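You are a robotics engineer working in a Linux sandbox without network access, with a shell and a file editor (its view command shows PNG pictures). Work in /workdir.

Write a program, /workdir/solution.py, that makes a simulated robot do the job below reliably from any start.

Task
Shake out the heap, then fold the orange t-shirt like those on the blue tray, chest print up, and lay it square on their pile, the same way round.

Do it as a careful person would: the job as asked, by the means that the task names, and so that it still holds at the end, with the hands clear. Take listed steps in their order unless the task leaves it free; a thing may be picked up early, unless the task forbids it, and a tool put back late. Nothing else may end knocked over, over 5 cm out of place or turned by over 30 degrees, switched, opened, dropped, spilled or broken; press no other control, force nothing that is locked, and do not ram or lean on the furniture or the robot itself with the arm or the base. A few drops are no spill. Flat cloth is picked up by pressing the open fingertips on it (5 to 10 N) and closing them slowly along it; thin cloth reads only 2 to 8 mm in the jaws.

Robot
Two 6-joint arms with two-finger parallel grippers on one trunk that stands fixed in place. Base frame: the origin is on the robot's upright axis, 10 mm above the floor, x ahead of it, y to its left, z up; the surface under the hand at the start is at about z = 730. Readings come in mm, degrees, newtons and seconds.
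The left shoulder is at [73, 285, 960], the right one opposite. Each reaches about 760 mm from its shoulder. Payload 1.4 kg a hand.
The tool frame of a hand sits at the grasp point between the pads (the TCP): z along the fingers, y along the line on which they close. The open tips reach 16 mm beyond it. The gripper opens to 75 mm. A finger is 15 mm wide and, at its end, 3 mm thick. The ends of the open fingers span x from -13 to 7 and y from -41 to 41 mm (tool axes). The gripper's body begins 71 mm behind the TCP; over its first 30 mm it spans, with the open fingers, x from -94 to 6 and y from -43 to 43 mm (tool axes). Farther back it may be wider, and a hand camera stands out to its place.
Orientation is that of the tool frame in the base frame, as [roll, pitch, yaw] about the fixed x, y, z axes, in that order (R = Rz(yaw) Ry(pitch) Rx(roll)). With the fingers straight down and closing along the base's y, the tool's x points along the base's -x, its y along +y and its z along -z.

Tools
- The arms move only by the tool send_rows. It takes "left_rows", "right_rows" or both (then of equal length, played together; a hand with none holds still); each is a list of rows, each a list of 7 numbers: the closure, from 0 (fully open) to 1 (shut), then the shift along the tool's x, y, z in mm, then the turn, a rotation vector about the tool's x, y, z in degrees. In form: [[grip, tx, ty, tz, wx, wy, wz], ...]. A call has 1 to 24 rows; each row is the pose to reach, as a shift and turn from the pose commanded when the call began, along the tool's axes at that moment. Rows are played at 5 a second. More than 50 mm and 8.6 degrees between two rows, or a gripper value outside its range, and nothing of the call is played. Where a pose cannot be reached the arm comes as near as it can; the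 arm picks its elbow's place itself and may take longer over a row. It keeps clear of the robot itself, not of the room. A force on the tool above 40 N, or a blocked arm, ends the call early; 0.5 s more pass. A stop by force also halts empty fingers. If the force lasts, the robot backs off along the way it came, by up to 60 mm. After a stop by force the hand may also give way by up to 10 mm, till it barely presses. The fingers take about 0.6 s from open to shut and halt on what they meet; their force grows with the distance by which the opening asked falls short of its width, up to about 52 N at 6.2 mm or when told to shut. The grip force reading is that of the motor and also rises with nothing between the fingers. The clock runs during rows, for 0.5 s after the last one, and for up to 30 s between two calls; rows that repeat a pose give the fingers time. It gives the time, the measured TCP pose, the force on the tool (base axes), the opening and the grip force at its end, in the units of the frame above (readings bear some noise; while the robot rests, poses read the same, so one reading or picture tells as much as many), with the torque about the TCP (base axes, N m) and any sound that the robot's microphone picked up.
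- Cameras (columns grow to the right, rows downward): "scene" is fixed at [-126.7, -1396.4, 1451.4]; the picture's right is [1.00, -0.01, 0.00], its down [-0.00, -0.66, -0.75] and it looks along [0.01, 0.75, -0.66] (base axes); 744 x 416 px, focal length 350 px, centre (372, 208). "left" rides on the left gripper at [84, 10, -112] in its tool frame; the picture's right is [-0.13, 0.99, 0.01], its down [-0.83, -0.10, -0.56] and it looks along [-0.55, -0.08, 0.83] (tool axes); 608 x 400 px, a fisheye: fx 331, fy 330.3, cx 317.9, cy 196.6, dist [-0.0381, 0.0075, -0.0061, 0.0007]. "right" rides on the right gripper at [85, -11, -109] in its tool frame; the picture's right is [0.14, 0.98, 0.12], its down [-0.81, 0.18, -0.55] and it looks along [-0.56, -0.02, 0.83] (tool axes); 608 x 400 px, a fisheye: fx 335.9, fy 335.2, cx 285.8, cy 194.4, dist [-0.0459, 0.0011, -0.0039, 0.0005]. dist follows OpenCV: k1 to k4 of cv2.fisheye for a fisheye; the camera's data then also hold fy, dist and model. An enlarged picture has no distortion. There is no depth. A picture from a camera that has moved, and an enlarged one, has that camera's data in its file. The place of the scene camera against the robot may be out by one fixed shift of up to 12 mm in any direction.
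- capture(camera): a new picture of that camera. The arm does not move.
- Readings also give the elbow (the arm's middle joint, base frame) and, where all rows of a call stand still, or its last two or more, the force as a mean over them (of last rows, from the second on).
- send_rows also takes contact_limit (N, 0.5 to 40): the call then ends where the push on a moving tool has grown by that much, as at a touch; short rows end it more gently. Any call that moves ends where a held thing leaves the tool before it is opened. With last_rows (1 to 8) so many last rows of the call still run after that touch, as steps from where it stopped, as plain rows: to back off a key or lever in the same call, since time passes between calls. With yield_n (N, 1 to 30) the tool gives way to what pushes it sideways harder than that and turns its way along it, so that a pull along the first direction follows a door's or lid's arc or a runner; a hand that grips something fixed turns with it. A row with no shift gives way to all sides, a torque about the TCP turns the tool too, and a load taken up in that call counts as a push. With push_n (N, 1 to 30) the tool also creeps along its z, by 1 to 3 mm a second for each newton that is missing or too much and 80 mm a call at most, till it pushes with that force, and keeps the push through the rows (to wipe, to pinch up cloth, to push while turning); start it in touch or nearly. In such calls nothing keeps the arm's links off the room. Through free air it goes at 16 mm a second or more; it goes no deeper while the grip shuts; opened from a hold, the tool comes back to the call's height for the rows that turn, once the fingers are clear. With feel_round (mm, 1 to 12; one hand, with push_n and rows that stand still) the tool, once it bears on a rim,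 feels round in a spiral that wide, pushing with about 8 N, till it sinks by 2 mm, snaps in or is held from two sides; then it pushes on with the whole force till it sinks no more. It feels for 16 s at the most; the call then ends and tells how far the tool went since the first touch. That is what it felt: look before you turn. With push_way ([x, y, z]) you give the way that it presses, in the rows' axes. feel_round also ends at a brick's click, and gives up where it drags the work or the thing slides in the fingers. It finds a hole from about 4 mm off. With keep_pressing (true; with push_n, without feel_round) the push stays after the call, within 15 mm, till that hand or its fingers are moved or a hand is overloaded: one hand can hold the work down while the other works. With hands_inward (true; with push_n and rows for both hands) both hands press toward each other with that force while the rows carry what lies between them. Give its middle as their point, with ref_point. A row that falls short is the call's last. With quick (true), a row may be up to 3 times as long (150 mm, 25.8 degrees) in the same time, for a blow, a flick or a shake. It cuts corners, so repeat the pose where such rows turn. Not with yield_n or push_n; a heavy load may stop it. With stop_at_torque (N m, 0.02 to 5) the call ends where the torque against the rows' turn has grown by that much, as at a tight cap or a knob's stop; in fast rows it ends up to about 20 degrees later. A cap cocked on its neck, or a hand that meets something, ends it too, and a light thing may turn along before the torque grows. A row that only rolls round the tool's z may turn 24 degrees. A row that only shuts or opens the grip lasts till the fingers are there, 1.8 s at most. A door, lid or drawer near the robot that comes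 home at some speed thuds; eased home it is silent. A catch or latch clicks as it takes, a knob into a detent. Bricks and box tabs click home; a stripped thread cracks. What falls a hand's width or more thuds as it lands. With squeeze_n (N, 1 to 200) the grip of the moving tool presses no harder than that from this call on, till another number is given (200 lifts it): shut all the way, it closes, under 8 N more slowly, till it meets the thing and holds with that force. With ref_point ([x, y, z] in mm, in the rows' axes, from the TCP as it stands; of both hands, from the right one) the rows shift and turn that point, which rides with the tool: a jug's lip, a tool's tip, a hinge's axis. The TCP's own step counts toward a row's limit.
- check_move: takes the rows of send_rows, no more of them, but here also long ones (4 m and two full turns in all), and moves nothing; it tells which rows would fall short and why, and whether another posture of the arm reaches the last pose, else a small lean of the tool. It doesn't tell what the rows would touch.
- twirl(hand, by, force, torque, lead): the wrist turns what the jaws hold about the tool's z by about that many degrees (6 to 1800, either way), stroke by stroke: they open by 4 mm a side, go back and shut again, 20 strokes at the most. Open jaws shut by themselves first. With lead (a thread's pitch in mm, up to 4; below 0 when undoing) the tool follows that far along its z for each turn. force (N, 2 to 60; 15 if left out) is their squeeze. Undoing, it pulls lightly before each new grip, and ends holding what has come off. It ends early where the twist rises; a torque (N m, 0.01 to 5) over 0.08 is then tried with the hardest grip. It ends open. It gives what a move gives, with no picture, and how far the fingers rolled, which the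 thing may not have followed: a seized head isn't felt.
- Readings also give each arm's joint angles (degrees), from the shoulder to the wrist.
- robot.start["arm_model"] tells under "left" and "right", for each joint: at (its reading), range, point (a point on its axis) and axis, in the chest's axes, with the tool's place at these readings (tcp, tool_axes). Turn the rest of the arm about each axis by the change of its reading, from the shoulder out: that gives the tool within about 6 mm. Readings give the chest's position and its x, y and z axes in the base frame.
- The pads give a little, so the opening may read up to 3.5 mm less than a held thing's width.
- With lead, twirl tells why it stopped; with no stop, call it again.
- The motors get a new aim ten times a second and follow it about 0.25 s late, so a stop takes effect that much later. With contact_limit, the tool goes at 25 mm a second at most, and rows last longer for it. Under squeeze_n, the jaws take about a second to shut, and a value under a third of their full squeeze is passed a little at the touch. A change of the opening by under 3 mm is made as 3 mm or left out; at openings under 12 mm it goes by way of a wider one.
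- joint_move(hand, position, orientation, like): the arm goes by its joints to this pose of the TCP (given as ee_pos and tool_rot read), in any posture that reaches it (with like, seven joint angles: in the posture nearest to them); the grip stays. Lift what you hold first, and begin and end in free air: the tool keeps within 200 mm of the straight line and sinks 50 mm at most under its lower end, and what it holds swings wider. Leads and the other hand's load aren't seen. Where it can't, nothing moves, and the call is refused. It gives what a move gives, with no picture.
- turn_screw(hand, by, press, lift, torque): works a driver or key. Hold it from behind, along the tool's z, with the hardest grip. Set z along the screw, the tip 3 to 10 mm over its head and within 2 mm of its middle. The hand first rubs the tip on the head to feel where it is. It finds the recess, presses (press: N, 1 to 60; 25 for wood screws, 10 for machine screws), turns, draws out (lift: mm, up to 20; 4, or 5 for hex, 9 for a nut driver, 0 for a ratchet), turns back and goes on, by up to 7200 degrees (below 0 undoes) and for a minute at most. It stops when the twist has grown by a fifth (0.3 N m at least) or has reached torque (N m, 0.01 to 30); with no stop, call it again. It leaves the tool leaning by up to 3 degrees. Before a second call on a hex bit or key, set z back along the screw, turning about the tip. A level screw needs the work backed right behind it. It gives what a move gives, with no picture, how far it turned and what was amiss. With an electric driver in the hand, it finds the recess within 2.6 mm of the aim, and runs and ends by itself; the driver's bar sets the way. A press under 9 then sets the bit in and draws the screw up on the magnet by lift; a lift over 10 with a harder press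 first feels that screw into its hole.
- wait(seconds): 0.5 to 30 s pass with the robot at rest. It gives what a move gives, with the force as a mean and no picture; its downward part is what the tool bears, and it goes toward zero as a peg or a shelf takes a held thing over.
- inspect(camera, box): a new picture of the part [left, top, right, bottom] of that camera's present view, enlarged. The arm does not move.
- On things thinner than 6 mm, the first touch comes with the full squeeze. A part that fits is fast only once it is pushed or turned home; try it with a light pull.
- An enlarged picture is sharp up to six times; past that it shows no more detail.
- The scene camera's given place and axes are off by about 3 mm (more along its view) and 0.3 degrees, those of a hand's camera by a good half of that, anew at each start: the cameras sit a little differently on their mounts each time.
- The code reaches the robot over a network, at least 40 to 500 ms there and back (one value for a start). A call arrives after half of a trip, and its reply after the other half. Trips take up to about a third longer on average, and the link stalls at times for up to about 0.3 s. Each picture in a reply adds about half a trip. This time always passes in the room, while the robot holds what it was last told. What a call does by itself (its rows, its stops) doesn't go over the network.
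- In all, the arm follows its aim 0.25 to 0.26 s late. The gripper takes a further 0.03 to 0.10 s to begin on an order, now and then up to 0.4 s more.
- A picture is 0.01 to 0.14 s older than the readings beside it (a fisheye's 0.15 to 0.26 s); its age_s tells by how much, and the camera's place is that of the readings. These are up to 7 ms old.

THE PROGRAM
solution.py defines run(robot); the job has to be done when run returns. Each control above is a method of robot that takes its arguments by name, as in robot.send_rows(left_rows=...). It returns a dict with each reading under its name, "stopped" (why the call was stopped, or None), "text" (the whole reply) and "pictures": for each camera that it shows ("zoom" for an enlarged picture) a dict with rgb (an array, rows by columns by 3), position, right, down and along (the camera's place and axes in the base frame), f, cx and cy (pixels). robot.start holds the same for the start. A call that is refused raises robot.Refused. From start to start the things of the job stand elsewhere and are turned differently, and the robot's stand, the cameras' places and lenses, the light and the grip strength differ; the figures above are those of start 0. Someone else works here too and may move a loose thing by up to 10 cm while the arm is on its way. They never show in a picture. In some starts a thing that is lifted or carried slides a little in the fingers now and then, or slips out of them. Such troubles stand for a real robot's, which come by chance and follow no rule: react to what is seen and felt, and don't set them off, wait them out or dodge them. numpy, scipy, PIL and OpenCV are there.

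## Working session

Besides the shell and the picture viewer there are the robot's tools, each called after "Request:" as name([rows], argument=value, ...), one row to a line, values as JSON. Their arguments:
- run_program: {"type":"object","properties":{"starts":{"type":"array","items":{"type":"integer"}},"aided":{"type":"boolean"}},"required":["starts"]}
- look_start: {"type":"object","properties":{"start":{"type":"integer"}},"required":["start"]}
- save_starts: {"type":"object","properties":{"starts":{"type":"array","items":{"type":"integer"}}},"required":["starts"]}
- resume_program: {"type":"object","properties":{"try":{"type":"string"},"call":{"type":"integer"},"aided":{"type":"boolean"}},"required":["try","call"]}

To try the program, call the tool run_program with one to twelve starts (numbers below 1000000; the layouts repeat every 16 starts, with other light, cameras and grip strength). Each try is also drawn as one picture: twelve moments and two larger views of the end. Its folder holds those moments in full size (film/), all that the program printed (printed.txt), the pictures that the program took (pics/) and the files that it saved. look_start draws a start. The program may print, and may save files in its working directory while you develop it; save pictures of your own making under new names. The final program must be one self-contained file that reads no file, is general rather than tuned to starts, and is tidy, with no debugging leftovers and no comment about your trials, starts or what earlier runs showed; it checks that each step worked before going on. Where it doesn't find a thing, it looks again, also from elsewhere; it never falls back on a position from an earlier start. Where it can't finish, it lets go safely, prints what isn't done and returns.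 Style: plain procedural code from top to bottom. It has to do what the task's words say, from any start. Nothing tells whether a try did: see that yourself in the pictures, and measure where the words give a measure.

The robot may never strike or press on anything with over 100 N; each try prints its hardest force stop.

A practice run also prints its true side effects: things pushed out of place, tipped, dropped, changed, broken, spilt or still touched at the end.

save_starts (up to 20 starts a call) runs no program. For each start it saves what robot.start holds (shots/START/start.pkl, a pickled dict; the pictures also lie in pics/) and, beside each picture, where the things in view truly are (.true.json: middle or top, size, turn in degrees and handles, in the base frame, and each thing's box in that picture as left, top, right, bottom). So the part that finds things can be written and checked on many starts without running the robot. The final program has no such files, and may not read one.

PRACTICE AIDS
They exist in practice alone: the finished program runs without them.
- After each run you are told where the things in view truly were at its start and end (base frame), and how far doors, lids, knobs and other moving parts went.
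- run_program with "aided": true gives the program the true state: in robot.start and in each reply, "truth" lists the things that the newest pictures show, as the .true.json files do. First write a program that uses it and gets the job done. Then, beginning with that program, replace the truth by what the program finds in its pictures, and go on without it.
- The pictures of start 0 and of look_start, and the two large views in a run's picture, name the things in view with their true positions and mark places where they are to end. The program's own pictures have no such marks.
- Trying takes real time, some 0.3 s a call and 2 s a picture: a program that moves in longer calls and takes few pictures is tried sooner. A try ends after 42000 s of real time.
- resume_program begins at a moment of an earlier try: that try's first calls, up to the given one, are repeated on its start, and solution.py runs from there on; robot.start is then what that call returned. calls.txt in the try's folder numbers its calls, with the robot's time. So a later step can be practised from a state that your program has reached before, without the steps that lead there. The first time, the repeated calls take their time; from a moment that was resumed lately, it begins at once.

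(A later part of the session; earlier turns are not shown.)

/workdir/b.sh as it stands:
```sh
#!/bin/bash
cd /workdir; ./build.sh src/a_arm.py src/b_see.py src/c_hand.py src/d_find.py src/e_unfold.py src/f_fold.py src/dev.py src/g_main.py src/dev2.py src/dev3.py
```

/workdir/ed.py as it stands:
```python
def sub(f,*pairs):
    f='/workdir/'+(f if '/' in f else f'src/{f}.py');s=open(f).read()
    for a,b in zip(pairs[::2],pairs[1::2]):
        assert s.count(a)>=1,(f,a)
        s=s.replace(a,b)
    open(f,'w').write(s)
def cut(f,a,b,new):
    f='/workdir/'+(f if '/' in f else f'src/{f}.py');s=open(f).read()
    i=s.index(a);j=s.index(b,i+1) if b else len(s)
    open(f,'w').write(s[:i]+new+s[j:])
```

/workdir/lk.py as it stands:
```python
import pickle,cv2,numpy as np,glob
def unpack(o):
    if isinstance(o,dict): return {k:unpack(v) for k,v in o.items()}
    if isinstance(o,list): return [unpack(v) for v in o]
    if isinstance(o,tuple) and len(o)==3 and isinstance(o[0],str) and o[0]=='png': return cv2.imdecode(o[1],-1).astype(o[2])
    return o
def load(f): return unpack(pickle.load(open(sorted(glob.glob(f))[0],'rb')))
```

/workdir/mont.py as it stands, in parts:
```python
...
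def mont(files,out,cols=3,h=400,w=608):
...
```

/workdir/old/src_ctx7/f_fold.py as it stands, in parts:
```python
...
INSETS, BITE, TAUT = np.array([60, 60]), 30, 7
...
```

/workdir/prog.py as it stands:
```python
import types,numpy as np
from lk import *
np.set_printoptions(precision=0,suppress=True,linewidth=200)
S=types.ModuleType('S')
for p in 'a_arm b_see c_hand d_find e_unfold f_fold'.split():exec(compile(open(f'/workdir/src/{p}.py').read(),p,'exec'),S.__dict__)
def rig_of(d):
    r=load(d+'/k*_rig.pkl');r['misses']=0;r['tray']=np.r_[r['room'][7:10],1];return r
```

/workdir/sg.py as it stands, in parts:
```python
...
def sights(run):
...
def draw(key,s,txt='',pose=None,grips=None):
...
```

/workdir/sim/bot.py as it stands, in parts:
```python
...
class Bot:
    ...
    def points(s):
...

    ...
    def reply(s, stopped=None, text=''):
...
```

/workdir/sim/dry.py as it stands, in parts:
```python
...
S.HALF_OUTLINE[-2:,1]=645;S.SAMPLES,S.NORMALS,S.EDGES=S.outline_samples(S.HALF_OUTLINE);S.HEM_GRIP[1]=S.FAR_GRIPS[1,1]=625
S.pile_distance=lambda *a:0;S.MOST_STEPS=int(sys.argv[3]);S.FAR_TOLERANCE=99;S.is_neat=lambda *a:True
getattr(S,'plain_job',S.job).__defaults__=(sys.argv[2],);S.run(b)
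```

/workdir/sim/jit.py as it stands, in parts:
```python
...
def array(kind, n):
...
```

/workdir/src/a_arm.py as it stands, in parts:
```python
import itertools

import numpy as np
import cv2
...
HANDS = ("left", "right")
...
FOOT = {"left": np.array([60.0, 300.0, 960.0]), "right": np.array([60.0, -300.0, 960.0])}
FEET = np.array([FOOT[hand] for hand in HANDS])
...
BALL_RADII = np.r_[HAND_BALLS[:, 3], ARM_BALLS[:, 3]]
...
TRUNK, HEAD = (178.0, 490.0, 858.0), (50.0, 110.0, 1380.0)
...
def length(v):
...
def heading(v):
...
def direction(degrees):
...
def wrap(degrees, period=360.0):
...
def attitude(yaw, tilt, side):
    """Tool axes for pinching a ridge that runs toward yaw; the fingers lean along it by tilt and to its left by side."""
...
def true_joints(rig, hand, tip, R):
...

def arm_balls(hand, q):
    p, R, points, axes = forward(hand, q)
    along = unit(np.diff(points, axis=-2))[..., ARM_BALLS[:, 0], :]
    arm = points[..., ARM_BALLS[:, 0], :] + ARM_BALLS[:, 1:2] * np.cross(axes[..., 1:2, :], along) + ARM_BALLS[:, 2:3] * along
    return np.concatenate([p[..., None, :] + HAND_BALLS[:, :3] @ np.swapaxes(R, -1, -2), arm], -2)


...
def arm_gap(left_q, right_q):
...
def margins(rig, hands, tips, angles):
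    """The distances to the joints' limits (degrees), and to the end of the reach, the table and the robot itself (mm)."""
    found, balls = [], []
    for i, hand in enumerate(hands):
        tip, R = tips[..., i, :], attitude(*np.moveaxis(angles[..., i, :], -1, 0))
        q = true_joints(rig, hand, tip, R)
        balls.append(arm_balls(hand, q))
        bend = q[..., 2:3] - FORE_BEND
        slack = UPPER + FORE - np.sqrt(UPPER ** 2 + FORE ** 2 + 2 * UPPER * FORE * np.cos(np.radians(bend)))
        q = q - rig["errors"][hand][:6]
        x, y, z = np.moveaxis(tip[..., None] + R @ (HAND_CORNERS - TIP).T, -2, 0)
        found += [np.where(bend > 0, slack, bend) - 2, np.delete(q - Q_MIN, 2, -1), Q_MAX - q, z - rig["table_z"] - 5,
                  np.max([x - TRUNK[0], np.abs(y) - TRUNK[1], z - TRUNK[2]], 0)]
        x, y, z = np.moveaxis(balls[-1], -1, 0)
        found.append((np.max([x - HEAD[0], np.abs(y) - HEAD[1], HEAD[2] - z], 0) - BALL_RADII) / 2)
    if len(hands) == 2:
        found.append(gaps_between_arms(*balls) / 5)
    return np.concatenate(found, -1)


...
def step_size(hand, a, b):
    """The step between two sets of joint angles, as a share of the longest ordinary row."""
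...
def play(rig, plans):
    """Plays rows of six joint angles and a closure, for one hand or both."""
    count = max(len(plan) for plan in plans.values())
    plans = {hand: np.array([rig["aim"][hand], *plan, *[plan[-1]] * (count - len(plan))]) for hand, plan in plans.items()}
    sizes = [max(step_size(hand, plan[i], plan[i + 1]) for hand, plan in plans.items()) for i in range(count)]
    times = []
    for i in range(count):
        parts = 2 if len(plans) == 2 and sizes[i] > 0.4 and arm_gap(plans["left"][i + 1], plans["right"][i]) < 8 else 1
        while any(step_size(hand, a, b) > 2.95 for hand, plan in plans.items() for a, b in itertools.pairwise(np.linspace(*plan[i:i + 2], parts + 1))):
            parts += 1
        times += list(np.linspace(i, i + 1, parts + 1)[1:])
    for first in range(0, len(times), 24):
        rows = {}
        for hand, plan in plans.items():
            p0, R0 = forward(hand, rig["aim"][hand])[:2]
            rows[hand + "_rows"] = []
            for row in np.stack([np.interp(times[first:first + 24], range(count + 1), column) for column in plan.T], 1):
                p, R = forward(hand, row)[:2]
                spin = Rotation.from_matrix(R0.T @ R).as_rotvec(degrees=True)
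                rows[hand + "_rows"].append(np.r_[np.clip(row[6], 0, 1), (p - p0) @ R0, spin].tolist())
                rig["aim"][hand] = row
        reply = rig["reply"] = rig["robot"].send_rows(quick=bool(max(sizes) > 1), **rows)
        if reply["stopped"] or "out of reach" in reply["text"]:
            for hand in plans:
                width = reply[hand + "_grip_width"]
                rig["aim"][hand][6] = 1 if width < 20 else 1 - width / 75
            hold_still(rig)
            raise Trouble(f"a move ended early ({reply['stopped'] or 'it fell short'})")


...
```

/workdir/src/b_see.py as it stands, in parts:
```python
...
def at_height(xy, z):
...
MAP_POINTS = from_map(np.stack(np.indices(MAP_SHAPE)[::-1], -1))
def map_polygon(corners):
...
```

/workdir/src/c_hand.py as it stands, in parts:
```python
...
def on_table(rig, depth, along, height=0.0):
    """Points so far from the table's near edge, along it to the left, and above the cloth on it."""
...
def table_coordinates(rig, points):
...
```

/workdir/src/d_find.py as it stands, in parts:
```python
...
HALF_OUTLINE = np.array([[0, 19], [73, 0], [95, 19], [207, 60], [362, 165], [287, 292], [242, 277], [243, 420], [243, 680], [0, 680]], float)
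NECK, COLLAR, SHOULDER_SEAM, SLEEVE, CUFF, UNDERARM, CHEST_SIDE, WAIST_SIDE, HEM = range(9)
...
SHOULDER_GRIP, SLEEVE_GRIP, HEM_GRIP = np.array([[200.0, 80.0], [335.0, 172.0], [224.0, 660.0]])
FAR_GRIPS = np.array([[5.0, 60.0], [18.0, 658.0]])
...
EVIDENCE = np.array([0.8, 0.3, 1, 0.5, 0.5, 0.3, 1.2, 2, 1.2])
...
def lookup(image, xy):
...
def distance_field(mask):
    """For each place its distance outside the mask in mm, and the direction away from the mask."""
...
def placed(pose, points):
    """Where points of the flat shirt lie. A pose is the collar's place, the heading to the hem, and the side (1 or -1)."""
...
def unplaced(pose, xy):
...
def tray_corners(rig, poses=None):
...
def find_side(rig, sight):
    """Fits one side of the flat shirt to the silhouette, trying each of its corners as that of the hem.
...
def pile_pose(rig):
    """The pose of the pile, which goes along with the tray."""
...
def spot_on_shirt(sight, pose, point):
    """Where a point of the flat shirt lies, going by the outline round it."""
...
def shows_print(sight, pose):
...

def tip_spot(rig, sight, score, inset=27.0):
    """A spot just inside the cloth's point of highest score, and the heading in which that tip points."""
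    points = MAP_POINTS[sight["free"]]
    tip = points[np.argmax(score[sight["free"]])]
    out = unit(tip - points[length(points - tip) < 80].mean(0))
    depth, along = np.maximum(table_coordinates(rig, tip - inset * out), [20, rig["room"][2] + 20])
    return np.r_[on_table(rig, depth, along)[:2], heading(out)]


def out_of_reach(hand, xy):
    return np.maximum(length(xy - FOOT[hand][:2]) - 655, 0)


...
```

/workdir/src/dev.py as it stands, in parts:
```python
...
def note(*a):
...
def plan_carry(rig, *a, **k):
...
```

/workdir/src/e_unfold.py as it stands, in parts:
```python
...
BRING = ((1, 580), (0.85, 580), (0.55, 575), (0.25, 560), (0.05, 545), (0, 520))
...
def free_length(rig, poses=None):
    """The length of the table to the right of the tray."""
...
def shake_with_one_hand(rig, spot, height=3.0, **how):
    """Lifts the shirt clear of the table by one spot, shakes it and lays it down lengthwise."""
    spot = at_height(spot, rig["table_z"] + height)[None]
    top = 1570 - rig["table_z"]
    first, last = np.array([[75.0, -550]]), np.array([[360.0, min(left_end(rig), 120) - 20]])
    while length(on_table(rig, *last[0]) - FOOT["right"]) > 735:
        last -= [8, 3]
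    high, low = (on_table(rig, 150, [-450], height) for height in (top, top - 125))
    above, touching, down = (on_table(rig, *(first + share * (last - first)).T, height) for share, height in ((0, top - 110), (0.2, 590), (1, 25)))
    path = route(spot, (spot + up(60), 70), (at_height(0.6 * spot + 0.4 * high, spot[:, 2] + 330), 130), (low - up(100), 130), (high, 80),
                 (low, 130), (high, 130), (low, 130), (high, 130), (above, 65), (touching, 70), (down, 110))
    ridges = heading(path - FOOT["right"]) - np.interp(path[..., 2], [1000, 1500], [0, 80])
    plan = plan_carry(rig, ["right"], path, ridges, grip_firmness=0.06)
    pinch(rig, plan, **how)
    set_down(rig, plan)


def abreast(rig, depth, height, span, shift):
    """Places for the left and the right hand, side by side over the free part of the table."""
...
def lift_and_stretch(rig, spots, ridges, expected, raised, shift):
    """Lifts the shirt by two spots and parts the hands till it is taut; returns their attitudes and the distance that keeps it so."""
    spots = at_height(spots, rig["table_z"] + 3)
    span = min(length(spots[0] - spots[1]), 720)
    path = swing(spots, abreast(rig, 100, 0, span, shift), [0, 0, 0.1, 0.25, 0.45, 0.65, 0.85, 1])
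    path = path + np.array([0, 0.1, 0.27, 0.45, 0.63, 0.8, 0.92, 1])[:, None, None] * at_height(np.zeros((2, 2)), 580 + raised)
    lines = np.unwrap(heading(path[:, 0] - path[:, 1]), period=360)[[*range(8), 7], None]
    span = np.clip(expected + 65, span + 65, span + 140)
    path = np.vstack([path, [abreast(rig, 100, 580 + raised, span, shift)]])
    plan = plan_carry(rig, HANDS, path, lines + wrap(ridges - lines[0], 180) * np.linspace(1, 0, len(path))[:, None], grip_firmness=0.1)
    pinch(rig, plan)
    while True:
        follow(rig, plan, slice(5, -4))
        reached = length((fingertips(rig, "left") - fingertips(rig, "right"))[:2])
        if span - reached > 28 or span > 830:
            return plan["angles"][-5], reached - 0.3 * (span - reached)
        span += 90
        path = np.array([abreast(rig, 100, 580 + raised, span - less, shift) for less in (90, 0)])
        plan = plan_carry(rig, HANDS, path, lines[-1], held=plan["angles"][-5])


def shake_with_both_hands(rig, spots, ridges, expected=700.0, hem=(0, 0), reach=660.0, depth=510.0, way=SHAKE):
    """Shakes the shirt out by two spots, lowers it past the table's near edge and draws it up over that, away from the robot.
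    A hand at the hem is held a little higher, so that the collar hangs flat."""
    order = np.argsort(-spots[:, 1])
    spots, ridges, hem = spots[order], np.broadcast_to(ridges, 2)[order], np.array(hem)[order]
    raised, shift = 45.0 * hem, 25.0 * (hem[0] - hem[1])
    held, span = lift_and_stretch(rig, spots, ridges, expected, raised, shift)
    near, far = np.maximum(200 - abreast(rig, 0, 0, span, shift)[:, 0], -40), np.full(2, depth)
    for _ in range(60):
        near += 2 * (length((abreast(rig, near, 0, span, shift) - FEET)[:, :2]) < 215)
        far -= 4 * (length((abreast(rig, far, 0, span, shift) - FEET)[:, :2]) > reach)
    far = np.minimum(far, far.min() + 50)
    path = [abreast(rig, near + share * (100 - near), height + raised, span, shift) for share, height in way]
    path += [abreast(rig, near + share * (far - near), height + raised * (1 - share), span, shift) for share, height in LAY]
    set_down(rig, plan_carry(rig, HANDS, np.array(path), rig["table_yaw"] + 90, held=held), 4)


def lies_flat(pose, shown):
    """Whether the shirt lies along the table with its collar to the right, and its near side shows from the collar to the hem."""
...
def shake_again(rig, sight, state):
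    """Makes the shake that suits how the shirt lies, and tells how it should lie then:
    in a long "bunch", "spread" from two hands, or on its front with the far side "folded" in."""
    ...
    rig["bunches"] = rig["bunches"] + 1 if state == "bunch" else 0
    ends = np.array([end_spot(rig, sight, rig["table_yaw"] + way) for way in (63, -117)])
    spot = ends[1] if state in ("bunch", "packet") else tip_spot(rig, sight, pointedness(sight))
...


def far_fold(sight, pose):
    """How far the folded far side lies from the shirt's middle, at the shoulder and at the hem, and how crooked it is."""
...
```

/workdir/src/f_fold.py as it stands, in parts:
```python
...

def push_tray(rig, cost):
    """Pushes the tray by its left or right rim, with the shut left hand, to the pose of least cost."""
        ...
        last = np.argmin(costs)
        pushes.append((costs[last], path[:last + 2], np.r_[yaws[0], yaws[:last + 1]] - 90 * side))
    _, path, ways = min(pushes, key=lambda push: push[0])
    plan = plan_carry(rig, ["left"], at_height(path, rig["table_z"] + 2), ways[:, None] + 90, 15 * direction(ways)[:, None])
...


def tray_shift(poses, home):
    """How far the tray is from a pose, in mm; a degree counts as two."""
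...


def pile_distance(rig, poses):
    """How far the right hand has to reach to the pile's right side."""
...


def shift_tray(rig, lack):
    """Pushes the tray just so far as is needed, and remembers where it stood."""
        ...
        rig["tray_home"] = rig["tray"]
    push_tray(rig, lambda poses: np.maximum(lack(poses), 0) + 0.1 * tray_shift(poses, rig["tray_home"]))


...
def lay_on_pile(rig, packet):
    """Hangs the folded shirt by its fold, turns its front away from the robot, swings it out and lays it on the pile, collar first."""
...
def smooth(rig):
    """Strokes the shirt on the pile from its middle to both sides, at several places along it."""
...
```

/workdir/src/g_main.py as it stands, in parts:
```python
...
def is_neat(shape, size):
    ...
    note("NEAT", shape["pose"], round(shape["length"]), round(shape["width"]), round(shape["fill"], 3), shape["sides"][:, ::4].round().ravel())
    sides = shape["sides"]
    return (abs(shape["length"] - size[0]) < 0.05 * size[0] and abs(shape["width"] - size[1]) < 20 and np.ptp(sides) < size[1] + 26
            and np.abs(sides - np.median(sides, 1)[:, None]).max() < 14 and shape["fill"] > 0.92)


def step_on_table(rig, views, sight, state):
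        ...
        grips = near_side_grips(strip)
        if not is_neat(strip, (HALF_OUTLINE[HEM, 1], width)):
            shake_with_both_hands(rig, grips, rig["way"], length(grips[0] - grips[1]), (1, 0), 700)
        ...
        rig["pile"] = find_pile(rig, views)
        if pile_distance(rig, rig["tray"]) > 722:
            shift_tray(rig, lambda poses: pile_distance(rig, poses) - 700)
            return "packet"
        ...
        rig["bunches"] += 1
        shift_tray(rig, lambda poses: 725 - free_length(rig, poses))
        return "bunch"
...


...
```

View /workdir/v/m.jpg

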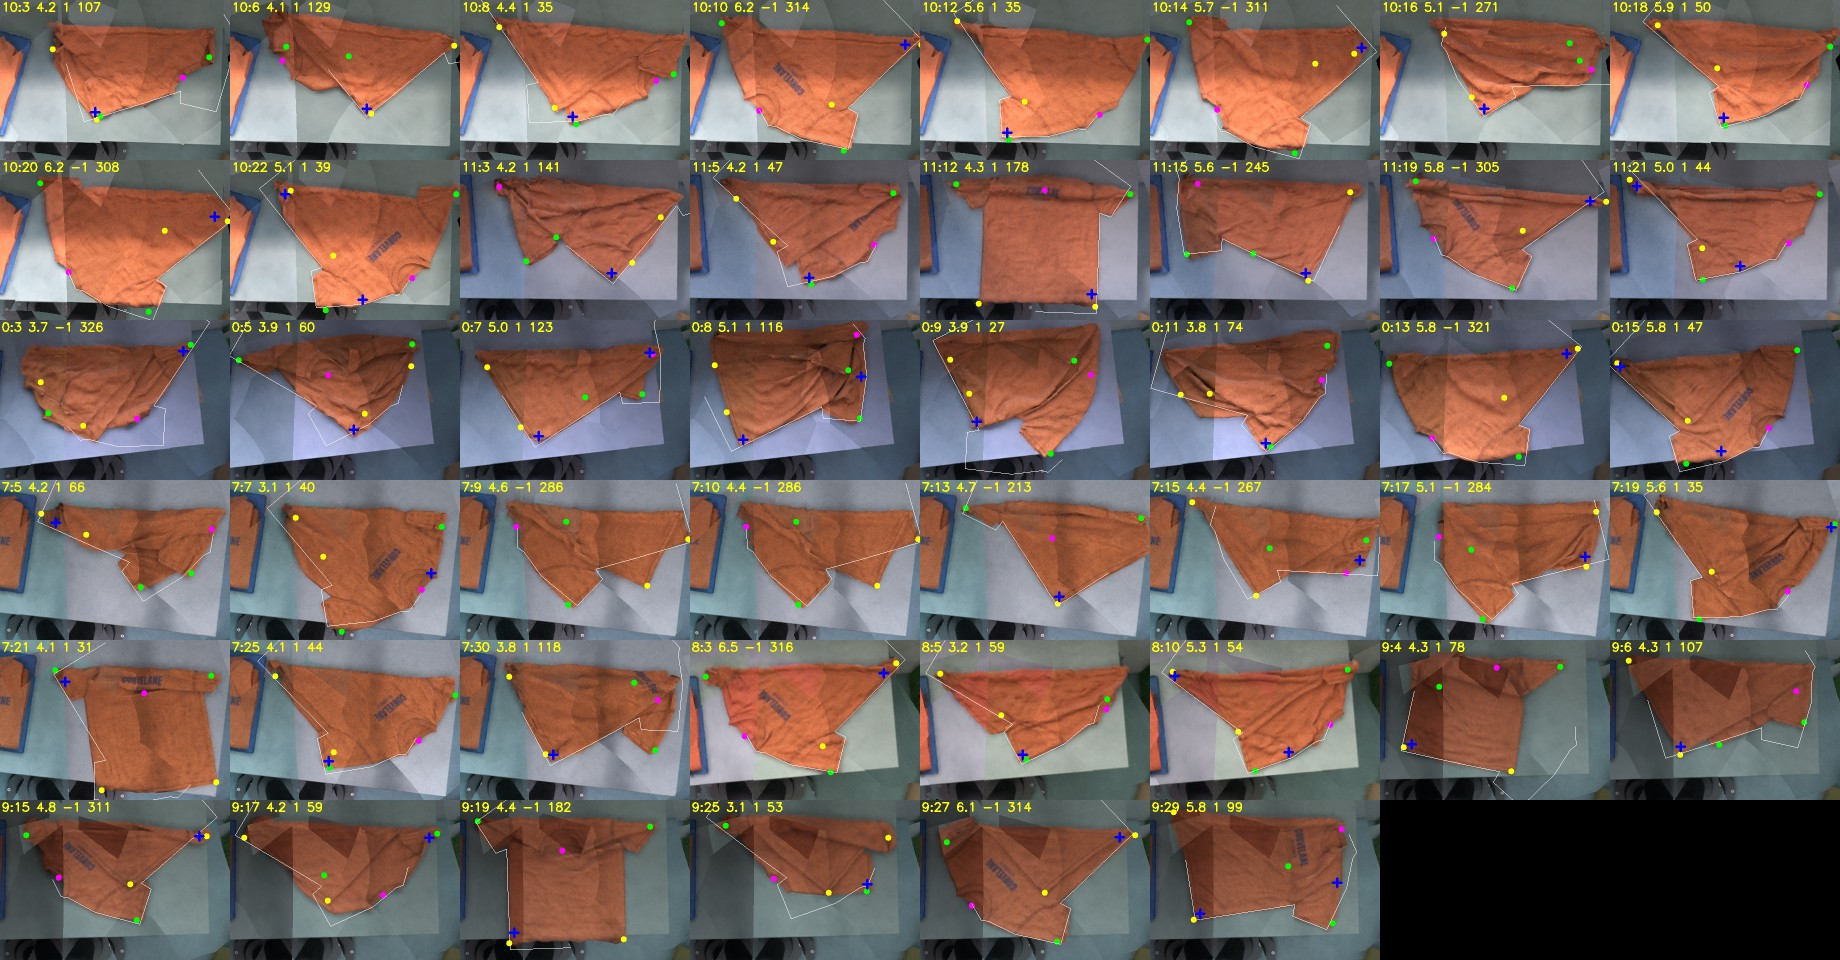

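```bash
cd /workdir && export OMP_NUM_THREADS=1 && cat t3.py; sed -n '420,426p' runs/026_start0/calls.txt | cut -c1-300; ls runs/026_start0/film; for s in 8 11; do grep -A5 "PLAN lay_on_pile" runs/026_start$s/log.txt | cut -c1-220; done; grep -h "TRAY" runs/026_start0/log.txt | uniq -w 22 | tail -n 8
```

```text
from prog import *
import pickle,sys
np.set_printoptions(linewidth=250)
def pinch(rig,p,**k):
    global P;P=p
S.pinch=pinch;S.set_down=lambda *a,**k:0
rig=rig_of('runs/020_start4')
pk=dict(pose=np.r_[395,-405,81,1],length=328,width=266)
for x,y,yaw in [(507,233,-11),(470,330,-15),(470,220,10),(540,250,-15),(540,116,10),(580,180,-15),(580,90,0),(480,170,15),(480,200,30)]:
        pile=dict(pose=np.r_[S.placed([x,y,yaw,1],[0,171])[0],180+yaw,1],length=342)
        try:S.lay_on_pile(rig,pk,pile)
        except S.Trouble:print('no');continue
        a=P['angles'];p=P['path'];m=S.margins(rig,S.HANDS,p,a)
        q=[S.true_joints(rig,h,p[:,i],S.attitude(*a[:,i].T)) for i,h in enumerate(S.HANDS)]
        print(np.array([x,y,yaw]),np.array([m[:,:80].min(),5*m[:,80:].min()]),a[4].ravel(),a[10].ravel(),a[18].ravel(),a[24].ravel(),[k for k in range(4,25) if S.arm_gap(q[0][k+1],q[1][k])<8 or max(S.step_size(h,*q[i][k:k+2]) for i,h in enumerate(S.HANDS))>2.95])
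        if x==507 and sys.argv[1:]:
            for k in range(len(p)):print(k,p[k].ravel(),a[k].ravel(),q[0][k],q[1][k],m[k].min().round(),m[k].argmin())
420 762.9 s send_rows
421 768.4 s send_rows
422 771.6 s send_rows
423 772.5 s joint_move
424 773.3 s joint_move
425 774.5 s send_rows
426 776.3 s send_rows
00_0s.png
01_37s.png
02_65s.png
03_109s.png
04_140s.png
05_207s.png
06_270s.png
07_380s.png
08_472s.png
09_651s.png
10_763s.png
11_879s.png
PLAN lay_on_pile 31 1.0 25 5 [ 350.8 -106.5  735.5  495.3 -116.2  735.5] [ -6.5  35.7 -12.1   5.3   2.9 -11.7] [249.6 409.9 795.4 220.1 234.8 795.4] [-147.2   25.3   67.7  -38.3    8.2   13.5]
[608.1 +6.3 w3/5479] send_rows n9 Q  l: [335.2 -74.5 925.5] F[ 1.9 -2.1  1.1] g58.3/0.0 r: [494.5 -97.4 921.2] F[6.8 3.  1.7] g58.0/0.1
[611.8 +3.7 w68/5547] send_rows n13 Q  l: [ 343.1 -105.3  758.3] F[0.2 1.1 9. ] g7.0/36.7 r: [ 501.4 -110.9  755.7] F[ 0.6  1.7 10. ] g7.2/42.4
[617.7 +5.9 w157/5704] send_rows n24 Q  l: [286.  398.  810.6] F[0.2 0.4 1.1] g36.2/0.0 r: [272.9 226.4 811.9] F[ 0.  -1.4  0.6] g36.2/0.1
[622.3 +4.6 w103/5807] send_rows n19 Q  l: [262.9 448.7 974. ] F[1.8 0.4 1.1] g36.2/0.1 r: [220.2 201.9 973. ] F[-0.4  0.  -2.5] g36.2/0.1
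STATE laid [447.2 364.4   6.1   1. ] calls 315
PLAN lay_on_pile 31 3.0 4 82 [ 361.9  -89.3  736.9  498.7 -113.   736.9] [  1.   43.1 -12.1  -1.3   5.4 -11.7] [331.  378.9 796.2 286.3 213.3 796.2] [-79.8  25.   30.8 -45.5   7.9  43.9]
[1067.8 +7.0 w3/8631] send_rows n10 Q  l: [357.4 -54.  918.2] F[-0.2 -0.1  0.9] g57.5/0.0 r: [500.6 -98.4 921.4] F[-5.4 -2.4 -2. ] g58.1/0.1
[1072.0 +4.2 w61/8692] send_rows n13 Q  l: [363.8 -78.9 755.9] F[-0.8  1.2  9.1] g6.5/44.2 r: [ 510.  -108.4  758.1] F[-2.4  0.7  8.1] g8.1/35.7
[1077.9 +5.9 w122/8815] send_rows n24 Q  l: [359.7 356.9 800.6] F[-0.5 -1.6  0.1] g35.6/0.1 r: [338.3 197.1 810.9] F[ 0.6 -0.1  0.7] g35.9/0.0
[1080.3 +2.4 w28/8842] send_rows n7 Q  l: [348.6 388.3 976. ] F[-0.9  1.2 -1.2] g35.6/0.0 r: [284.9 176.2 970. ] F[ 0.7 -0.4 -2.6] g35.9/0.1
STATE laid [532.4 354.3   4.5   1. ] calls 514
TRAY [496.1 422.2  -5.4   1. ] calls 296
TRAY [495.1 423.2  -5.4   1. ] calls 368
TRAY [496.1 422.2  -5.4   1. ] calls 384
TRAY [495.1 423.2  -5.4   1. ] calls 401
TRAY [463.1 313.2 -21.6   1. ] calls 418
TRAY [463.1 420.2   1.5   1. ] calls 471
TRAY [468.1 443.2  -3.4   1. ] calls 488
TRAY [470.1 424.2  -3.1   1. ] calls 505
```

```bash
cd /workdir && export OMP_NUM_THREADS=1 && cp -r src old/src_ctx8 && cat > q2.py <<'E'
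from prog import *
for n in range(1,13):
    rig=pickle.load(open(f'v/rig{n}.pkl','rb'));o=[]
    for h,b in(('left',-15),('right',-20),('right',15)):
        f=S.FOOT[h][:2]+rig['errors'][h][13:15];r=np.arange(620,740,2.);t=np.arange(20,60,1.);y=np.arange(-30,31,10.)
        R,T,Y=np.meshgrid(r,t,y,indexing='ij');tips=S.at_height(f+R[...,None]*S.direction(b),rig['table_z']+3)[...,None,:]
        m=S.margins(rig,[h],tips,np.stack([Y+b,T,0*T],-1)[...,None,:]).min(-1).max((1,2));o+=[r[m>3].max(),r[m>0].max(),rig['errors'][h][13]]
    print(n,np.array(o))
E
python q2.py; grep -h "out of reach" runs/0*/log.txt | cut -c1-260 | sort | uniq | tail -n 6
```

```text
1 [682. 688.  19. 682. 688.   7. 682. 688.   7.]
2 [682. 688.  13. 682. 688.  10. 682. 688.  10.]
3 [682. 688.  -3. 682. 688. -15. 682. 688. -15.]
4 [682. 688.  12. 682. 688.   6. 682. 688.   6.]
5 [682. 688.  16. 682. 688.   3. 682. 688.   3.]
6 [682. 688. -13. 682. 688.  20. 682. 688.  20.]
7 [682. 688. -10. 682. 688.   7. 682. 688.   7.]
8 [682. 688.   5. 682. 688.  -4. 682. 688.  -4.]
9 [682. 688.   6. 682. 688.   2. 682. 688.   2.]
10 [682. 688. -18. 682. 688. -13. 682. 688. -13.]
11 [682. 688.  -1. 682. 688. -10. 682. 688. -10.]
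12 [682. 688.  11. 682. 688.  15. 682. 688.  15.]
CHECK ["left hand out of reach, approached as far as the arm can: row 9 (row 9: the arm would meet the robot's body; short by 30.0 mm and 2.0 degrees)"] ['stopped', 'text', 'clock', 'left hand out of reach, approached as far as the arm can', "left joints allow
CHECK ["left hand out of reach, approached as far as the arm can: row 9 (row 9: the arm would meet the robot's body; short by 34.0 mm and 3.0 degrees)"] ['stopped', 'text', 'clock', 'left hand out of reach, approached as far as the arm can', "left joints allow
TROUBLE the spot to pinch is out of reach
chest axes: [[1.0, 0.0, 0.0], [0.0, 1.0, 0.0], [0.0, 0.0, 1.0]] dict_keys(['stopped', 'text', 'clock', 'left_ee_pos', 'left_tool_rot', 'left_ft_force', 'left_torque', 'left_grip_width', 'left_grasp_force', 'left_joint angles', 'left_elbow', 'right_ee_pos', 'ri
right hand out of reach, approached as far as the arm can: row 4 (row 4: the arm would meet the robot's body; short by 12.0 mm and 0.0 degrees)
right hand out of reach, approached as far as the arm can: row 4 (row 4: the arm would meet the robot's body; short by 14.0 mm and 0.0 degrees)
```

```bash
cd /workdir && export OMP_NUM_THREADS=1 && python - <<'E'
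from ed import *
sub('a_arm','import itertools\n','import itertools\nimport re\n',
'''        found.append((np.max([x - HEAD[0], np.abs(y) - HEAD[1], HEAD[2] - z], 0) - BALL_RADII) / 2)
''','''        found += [(np.max([x - HEAD[0], np.abs(y) - HEAD[1], HEAD[2] - z], 0) - BALL_RADII) / 2,
                  (np.max([x - TRUNK[0], np.abs(y) - TRUNK[1], z - TRUNK[2]], 0) - BALL_RADII)[..., 3:] / 2]
''','''        if reply["stopped"] or "out of reach" in reply["text"]:''','''        shortfalls = [float(mm) for mm in re.findall(r"short by ([\\d.]+) mm", reply["text"])]
        if reply["stopped"] or max(shortfalls, default=0) > 15:''',
'''def arm_balls(''','''def reach(rig, hand, points):
    """The level distance from the arm's foot."""
    return length(points[..., :2] - FOOT[hand][:2] - rig["errors"][hand][13:15])


def arm_balls(''')
cut('d_find','def out_of_reach',None,'''def out_of_reach(rig, hand, xy):
    return np.maximum(reach(rig, hand, xy) - 676, 0)


def spot_near(rig, sight, hand, xy):
    """The nearest spot that lies well on the cloth and on the table, and that this hand reaches."""
    spots = MAP_POINTS[sight["free"]]
    outside = np.maximum(lookup(sight["field"], spots)[:, 0] + 15, lookup(distance_field(map_polygon(rig["table"])), spots)[:, 0] + 18)
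    return spots[np.argmin(length(spots - xy[:2]) + 12 * out_of_reach(rig, hand, spots) + 5 * np.maximum(outside, 0))]


def end_spot(rig, sight, hand, way):
    """A spot at the cloth's end toward this heading, and the heading in which that end points."""
    spot = tip_spot(sight, MAP_POINTS @ direction(way))
    return np.r_[spot_near(rig, sight, hand, spot), spot[2]]


def sharpest_tip(rig, sight):
    """A spot at the narrowest tip that the right hand reaches."""
    score = -ndimage.gaussian_filter(sight["shirt"] * 1.0, 20) - out_of_reach(rig, "right", MAP_POINTS) / 20
    return spot_near(rig, sight, "right", tip_spot(sight, score))
''')
sub('d_find','def tip_spot(rig, sight, score, inset=27.0):','def tip_spot(sight, score):','''    depth, along = np.maximum(table_coordinates(rig, tip - inset * out), [20, rig["room"][2] + 20])
    return np.r_[on_table(rig, depth, along)[:2], heading(out)]''','''    return np.r_[tip - 27 * out, heading(out)]''')
cut('e_unfold','    ends = np.array([end_spot','def far_fold','''    ends = np.array([end_spot(rig, sight, hand, rig["table_yaw"] + way) for hand, way in zip(HANDS, (63, -117))])
    spot = ends[1] if state in ("bunch", "packet") else sharpest_tip(rig, sight)
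    if state == "bunch" and length(ends[0, :2] - ends[1, :2]) > 570 - 30 * rig["bunches"]:
        shake_with_both_hands(rig, ends, ends[:, 2])
        return "spread"
    if rig["shakes"]:
        pose, shown = find_side(rig, sight)
        note("FIT", round(shown @ EVIDENCE, 1), pose, (shown * 100).round(), len(sight["print"]), shows_print(sight, pose))
        if lies_flat(pose, shown) and shows_print(sight, pose) and rig["shakes"] < 10:
            places = FAR_GRIPS + [rig["size"][1] / 2, 0]
            spots = np.array([spot_on_shirt(sight, pose, place) for place in places])
            shake_with_both_hands(rig, spots, pose[2], length(places[1] - places[0]), (0, 1), 720, 478.0, BRING)
            return "folded"
        corner = tip_spot(sight, -length(MAP_POINTS - placed(pose, HALF_OUTLINE[HEM] + [70, 110])[0]))[:2]
        hem, hem_from_right = (spot_near(rig, sight, hand, corner) for hand in HANDS)
        shoulder = spot_near(rig, sight, "right", spot_on_shirt(sight, pose, SHOULDER_GRIP))
        promising = pose[3] > 0 and shown @ EVIDENCE > (2.8 if pose[2] < 76 else 5.4) and rig["shakes"] < (10 if lies_flat(pose, shown) else 4)
        if promising and length(hem - corner) < 70 and hem[1] > shoulder[1] + 100 and length(hem - shoulder) > 400:
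            shake_with_both_hands(rig, np.array([shoulder, hem]), heading(hem - shoulder), length(HEM_GRIP - SHOULDER_GRIP), (0, 1), 695)
            return "spread"
        if length(hem_from_right - corner) < 70:
            spot = hem_from_right
    shake_with_one_hand(rig, spot)
    return "bunch"


''')
sub('e_unfold','''    plan = plan_carry(rig, HANDS, path, lines + wrap(ridges - lines[0], 180) * np.linspace(1, 0, len(path))[:, None], grip_firmness=0.1)''',
'''    twists = np.clip(wrap(ridges - lines[0], 180), -70, 20) * np.linspace(1, 0, len(path))[:, None]
    plan = plan_carry(rig, HANDS, path, lines + twists, grip_firmness=0.1, either_way=False)''',
'reach=660.0','farthest=655.0','''(length((abreast(rig, far, 0, span, shift) - FEET)[:, :2]) > reach)''','''np.array([reach(rig, hand, spot) > farthest for hand, spot in zip(HANDS, abreast(rig, far, 0, span, shift))])''',
'''    top = 1570 - rig["table_z"]
''','''    high, low = np.array([[[360.0, -450, 1570]], [[360.0, -450, 1445]]])
''','''    high, low = (on_table(rig, 150, [-450], height) for height in (top, top - 125))
''','','((0, top - 110),','((0, 725),','''length(on_table(rig, *last[0]) - FOOT["right"]) > 735''','''reach(rig, "right", on_table(rig, *last[0])) > 695''')
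cut('f_fold','def pile_distance','def shift_tray','''def pile_strain(rig, poses):
    """By how much the pile is too far for the right hand (mm) and too much turned for the left wrist (two for a degree)."""
    pose = pile_pose(rig)
    spots = placed(poses, unplaced(rig["tray"], placed(pose, [[105, 35], [-80, rig["size"][0] - 15]])))
    twist = wrap(heading(spots[..., 1, :] - FOOT["left"][:2]) + 180 - pose[2] - poses[..., 2] + rig["tray"][2])
    return np.maximum(reach(rig, "right", spots[..., 0, :]) - 698, 0) + 2 * np.maximum(twist - 20, 0)


''')
sub('f_fold','np.maximum(lack(poses), 0) +','lack(poses) +')
sub('g_main','''pile_distance(rig, rig["tray"]) > 722''','''pile_strain(rig, rig["tray"]) > 22''','pile_distance(rig, poses) - 700','pile_strain(rig, poses)','725 - free_length(rig, poses)','np.maximum(725 - free_length(rig, poses), 0)',
'''    sides = shape["sides"]
    return (abs(shape["length"] - size[0]) < 0.05 * size[0] and abs(shape["width"] - size[1]) < 20 and np.ptp(sides) < size[1] + 26
            and np.abs(sides - np.median(sides, 1)[:, None]).max() < 14 and shape["fill"] > 0.92)''',
'''    bulges = np.abs(shape["sides"]) - shape["width"] / 2
    return (abs(shape["length"] - size[0]) < 0.05 * size[0] and abs(shape["width"] - size[1]) < 19
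            and -25 < bulges.min() and bulges.max() < 14 and shape["fill"] > 0.96)''','(HALF_OUTLINE[HEM, 1], width)','(HALF_OUTLINE[HEM, 1] - 10, width - 5)')
sub('sim/dry.py','pile_distance','pile_strain')
E
./b.sh; cat > q.py <<'E'
"""what the policy would do with each recorded sight, and whether it can be planned"""
from sg import *
import sys
S.note=lambda *a:0;P=[];pc=S.plan_carry
def plan(rig,*a,**k):
    p=pc(rig,*a,**k);P.append((p,S.margins(rig,p['hands'],p['path'],p['angles']).min()));return p
S.plan_carry=plan;S.pinch=S.set_down=S.follow=lambda *a,**k:0
def tips(rig,hand):
    t=P[-1][0]['path'][-5];d=t[0]-t[1];return t.mean(0)+(hand=='left')*d*min(1,TAUT/S.length(d[:2]))
S.fingertips=tips;ims=[];bad=[];n=0
for key,s in sights('026').items():
    if s['state'] not in sys.argv[1:]:continue
    s['field']=S.distance_field(s['shirt']);rig={**s['rig'],'shakes':0,'bunches':0,'size':(342,262)};P.clear();TAUT=600 if s['state']=='spread' else np.random.uniform(660,800);n+=1
    try:r=S.shake_again(rig,s,s['state'])
    except S.Trouble:bad.append((key,'NO',len(P)));continue
    m=min(m for p,m in P)
    if m<3:bad.append((key,r,int(m)))
    if s['state']=='spread':
        pose,shown=S.find_side(rig,s)
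        if not S.lies_flat(pose,shown):ims.append(draw(key,s,f"{shown@S.EVIDENCE:.1f} {pose[3]:.0f} {pose[2]:.0f}",pose,P[0][0]['path'][4]))
print(n,bad)
if ims:mont(ims,'v/m.jpg',8,160,230)
E
python q.py spread & python q.py heap bunch; wait
```

```text
87 [((11, 1), 'bunch', 2), ((11, 16), 'spread', -6), ((7, 8), 'spread', 2), ((7, 14), 'spread', 1), ((7, 31), 'spread', 0), ((9, 2), 'bunch', 2), ((9, 3), 'bunch', 1), ((9, 13), 'bunch', 2)]
53 [((0, 5), 'spread', -4), ((0, 11), 'spread', 0), ((0, 17), 'folded', -10)]
```

View /workdir/v/m.jpg

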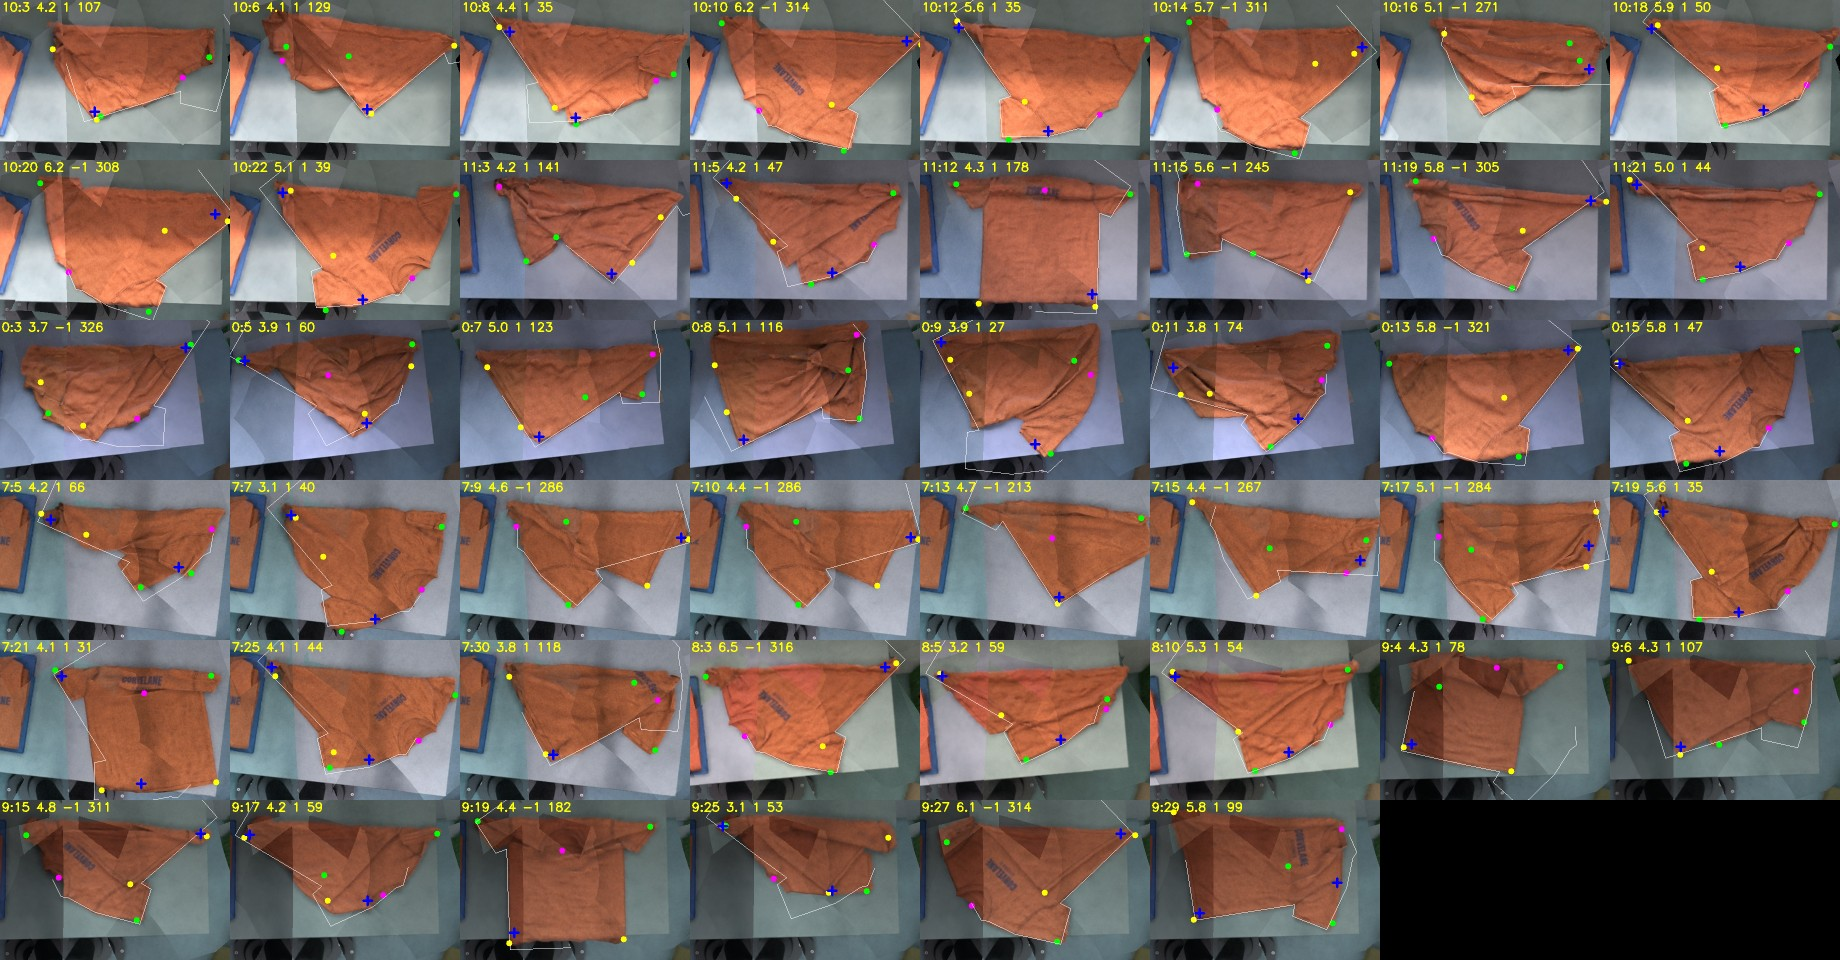

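```bash
cd /workdir && export OMP_NUM_THREADS=1 && cat > t3.py <<'E'
from prog import *
import pickle,sys,json
np.set_printoptions(linewidth=250);S.note=lambda *a:0
pc=S.plan_carry
def plan(*a,**k):
    global P;P=pc(*a,**k);return P
S.plan_carry=plan;S.pinch=S.set_down=S.approach=S.follow=lambda *a,**k:0
src=open('src/f_fold.py').read();src=src[src.index('def push_tray'):src.index('def tray_shift')].replace('- 90 * side))\n    _, path, ways =','- 90 * side, poses[last]))\n    _, path, ways, rig["tray"] =');exec(src,S.__dict__)
for n in map(int,sys.argv[1].split(',')):
    rig=pickle.load(open(f'v/rig{n}.pkl','rb')) if 0<n<13 else rig_of(sorted(glob.glob(f'runs/02[6-9]_start{n}'))[-1])
    rig.update(tray=np.r_[rig['room'][7:10],1],size=(342,262),tray_home=None);home=rig['tray']
    rig['pile']=dict(pose=np.r_[S.placed(home,[0,171])[0],180+home[2],1],length=342,tray=home);o=[home[:3]]
    while S.pile_strain(rig,rig['tray'])>22 and len(o)<4:S.shift_tray(rig,lambda p:S.pile_strain(rig,p));o.append(rig['tray'][:3])
    rig['pile'].update(pose=S.pile_pose(rig),tray=rig['tray']);c=S.tray_corners(rig);o+=['ymin',int(c[:,1].min()),'dmin',int(S.table_coordinates(rig,c)[:,0].min())]
    S.lay_on_pile(rig,dict(pose=np.r_[395,-385,81,1],length=328,width=260))
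    a=P['angles'];p=P['path'];m=S.margins(rig,S.HANDS,p,a)
    q=[S.true_joints(rig,h,p[:,i],S.attitude(*a[:,i].T)) for i,h in enumerate(S.HANDS)]
    o+=[np.array([m[:,:-16].min(),5*m[:,-16:].min()]),a[24].ravel(),[k for k in range(4,25) if S.arm_gap(q[0][k+1],q[1][k])<8 or max(S.step_size(h,*q[i][k:k+2]) for i,h in enumerate(S.HANDS))>2.95]]
    S.smooth(rig);o+=[int(S.margins(rig,S.HANDS,P['path'],P['angles']).min())]
    for _ in range(3):
        if S.tray_shift(rig['tray'],home)<12:break
        S.push_tray(rig,lambda p:S.tray_shift(p,home));o.append(int(S.tray_shift(rig['tray'],home)))
    print(n,*[' '.join(str(x).replace('.','').split()) for x in o])
E
python t3.py 0,1,2,3,4,5,6 > /tmp/a & python t3.py 7,8,9,10,11,12 > /tmp/b; wait; cat /tmp/a /tmp/b; for s in 8 10 11; do grep -h "TRAY\|push_tray" runs/026_start$s/log.txt | grep -B1 -A1 push_tray | cut -c1-130; done; grep -h "NEAT \[" runs/026_start*/log.txt | cut -c1-48
```

```text
0 [497 424 -5] [452 275 -4] ymin 101 dmin 18 [6 7] [-75 31 23 -43 10 32] [4, 5] 8 0
1 [511 346 15] [503 233 -6] ymin 54 dmin 39 [3 9] [-85 30 29 -50 14 38] [4] 8 1
2 [452 371 -11] [443 287 -2] ymin 123 dmin 22 [5 5] [-76 27 20 -43 11 35] [4, 5] 8 1
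3 [482 378 11] [469 260 -7] ymin 77 dmin 8 [ 5 11] [-79 32 29 -47 13 27] [4, 5] 8 1
4 [520 351 8] [516 238 -10] ymin 45 dmin 52 [ 5 10] [-83 32 36 -50 14 45] [4, 5] 8 1
5 [515 324 10] [509 229 -8] ymin 44 dmin 53 [ 4 13] [-86 32 33 -49 14 42] [4, 5] 8 2
6 [501 410 -10] [483 274 -6] ymin 97 dmin 35 [ 5 -7] [-76 32 34 -44 9 40] [4, 5] 8 0
7 [564 293 -9] [548 217 -14] ymin 14 dmin 62 [ 6 -3] [-88 35 44 -53 16 55] [4, 5] 7 0
8 [448 364 6] [450 274 -3] ymin 104 dmin 14 [ 6 11] [-77 30 23 -43 10 33] [4, 5] 8 0
9 [524 396 -0] [493 255 -8] ymin 69 dmin 29 [ 6 10] [-80 33 32 -50 12 33] [4, 5] 8 1
10 [494 340 -16] [475 251 -8] ymin 67 dmin 24 [ 6 -5] [-80 34 34 -48 17 41] [4, 5] 7 0
11 [534 357 5] [516 227 -12] ymin 31 dmin 42 [ 6 12] [-85 33 38 -48 18 49] [4, 5] 8 2
12 [529 359 -14] [508 253 -8] ymin 68 dmin 58 [5 8] [-80 32 35 -48 11 45] [4, 5] 8 0
TRAY [447.2 364.4   6.1   1. ] calls 294
PLAN push_tray 20 9.0 4 0 [586.5 566.1 732.5] [  7.4  32.  -15. ] [625.7 443.6 732.5] [-4.5 23.8  0.3]
TRAY [434.2 284.4  -9.9   1. ] calls 311
--
TRAY [434.2 284.4  -9.9   1. ] calls 366
PLAN push_tray 24 9.0 23 0 [510.7  82.6 732.5] [-9.9  8.  15. ] [574.  217.6 732.5] [ 3.3 10.7  8.6]
TRAY [434.2 373.4   6.1   1. ] calls 387
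TRAY [494.3 338.5 -15.7   1. ] calls 520
PLAN push_tray 15 9.0 4 0 [611.9 498.  746. ] [-12.7  42.2 -15. ] [603.4 440.3 746. ] [-15.9  26.2  -0.6]
TRAY [486.3 306.5 -19.4   1. ] calls 537
--
TRAY [486.3 307.5 -19.4   1. ] calls 624
PLAN push_tray 15 9.0 0 0 [509.5 102.7 746. ] [-19.6   8.5  15. ] [538.6 156.5 746. ] [-18.   10.   15.2]
TRAY [492.3 351.5 -13.4   1. ] calls 641
TRAY [532.4 354.3   4.5   1. ] calls 493
PLAN push_tray 30 9.0 29 0 [617.6 546.9 733.9] [  6.1  36.8 -15. ] [656.  370.6 733.9] [-10.9  27.6   3.9]
TRAY [506.4 238.3 -15.5   1. ] calls 510
--
TRAY [505.4 238.3 -15.5   1. ] calls 556
PLAN push_tray 30 9.0 29 0 [542.6  35.7 733.9] [-16.2  20.6  15. ] [633.4 199.2 733.9] [ 0.9 24.5  2.5]
TRAY [524.4 374.3   4.5   1. ] calls 573
PLAN push_tray 14 10.0 0 9 [460.1 555.2 733.9] [  4.7   7.8 -15. ] [470.  508.6 733.9] [  5.    6.2 -12.5]
TRAY [530.4 348.3   6.2   1. ] calls 590
NEAT [ 662.6 -470.4   95.9    1. ] 663 250 1.022
NEAT [ 409.8 -546.2   85.5    1. ] 663 248 1.022
NEAT [ 410.3 -387.6   84.6    1. ] 327 261 1.042
NEAT [ 409.5 -386.6   84.4    1. ] 326 260 1.047
NEAT [ 589.7 -577.9   86.1    1. ] 669 253 1.019
NEAT [ 374.9 -610.2   81.6    1. ] 667 255 1.01 
NEAT [ 393.1 -382.4   80.5    1. ] 335 257 1.034
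NEAT [ 393.4 -383.    80.6    1. ] 336 255 1.039
NEAT [ 620.4 -551.    89.2    1. ] 668 248 1.016
NEAT [ 372.  -601.9   83.     1. ] 657 247 1.014
NEAT [ 380.8 -388.5   80.3    1. ] 321 258 1.037
NEAT [ 380.6 -388.6   80.2    1. ] 322 259 1.032
NEAT [ 647.1 -502.9   94.9    1. ] 665 263 1.004
NEAT [ 400.3 -560.    85.3    1. ] 657 260 1.008
NEAT [ 403.2 -413.    86.2    1. ] 332 265 1.03 
NEAT [ 402.9 -413.    86.2    1. ] 332 265 1.032
```

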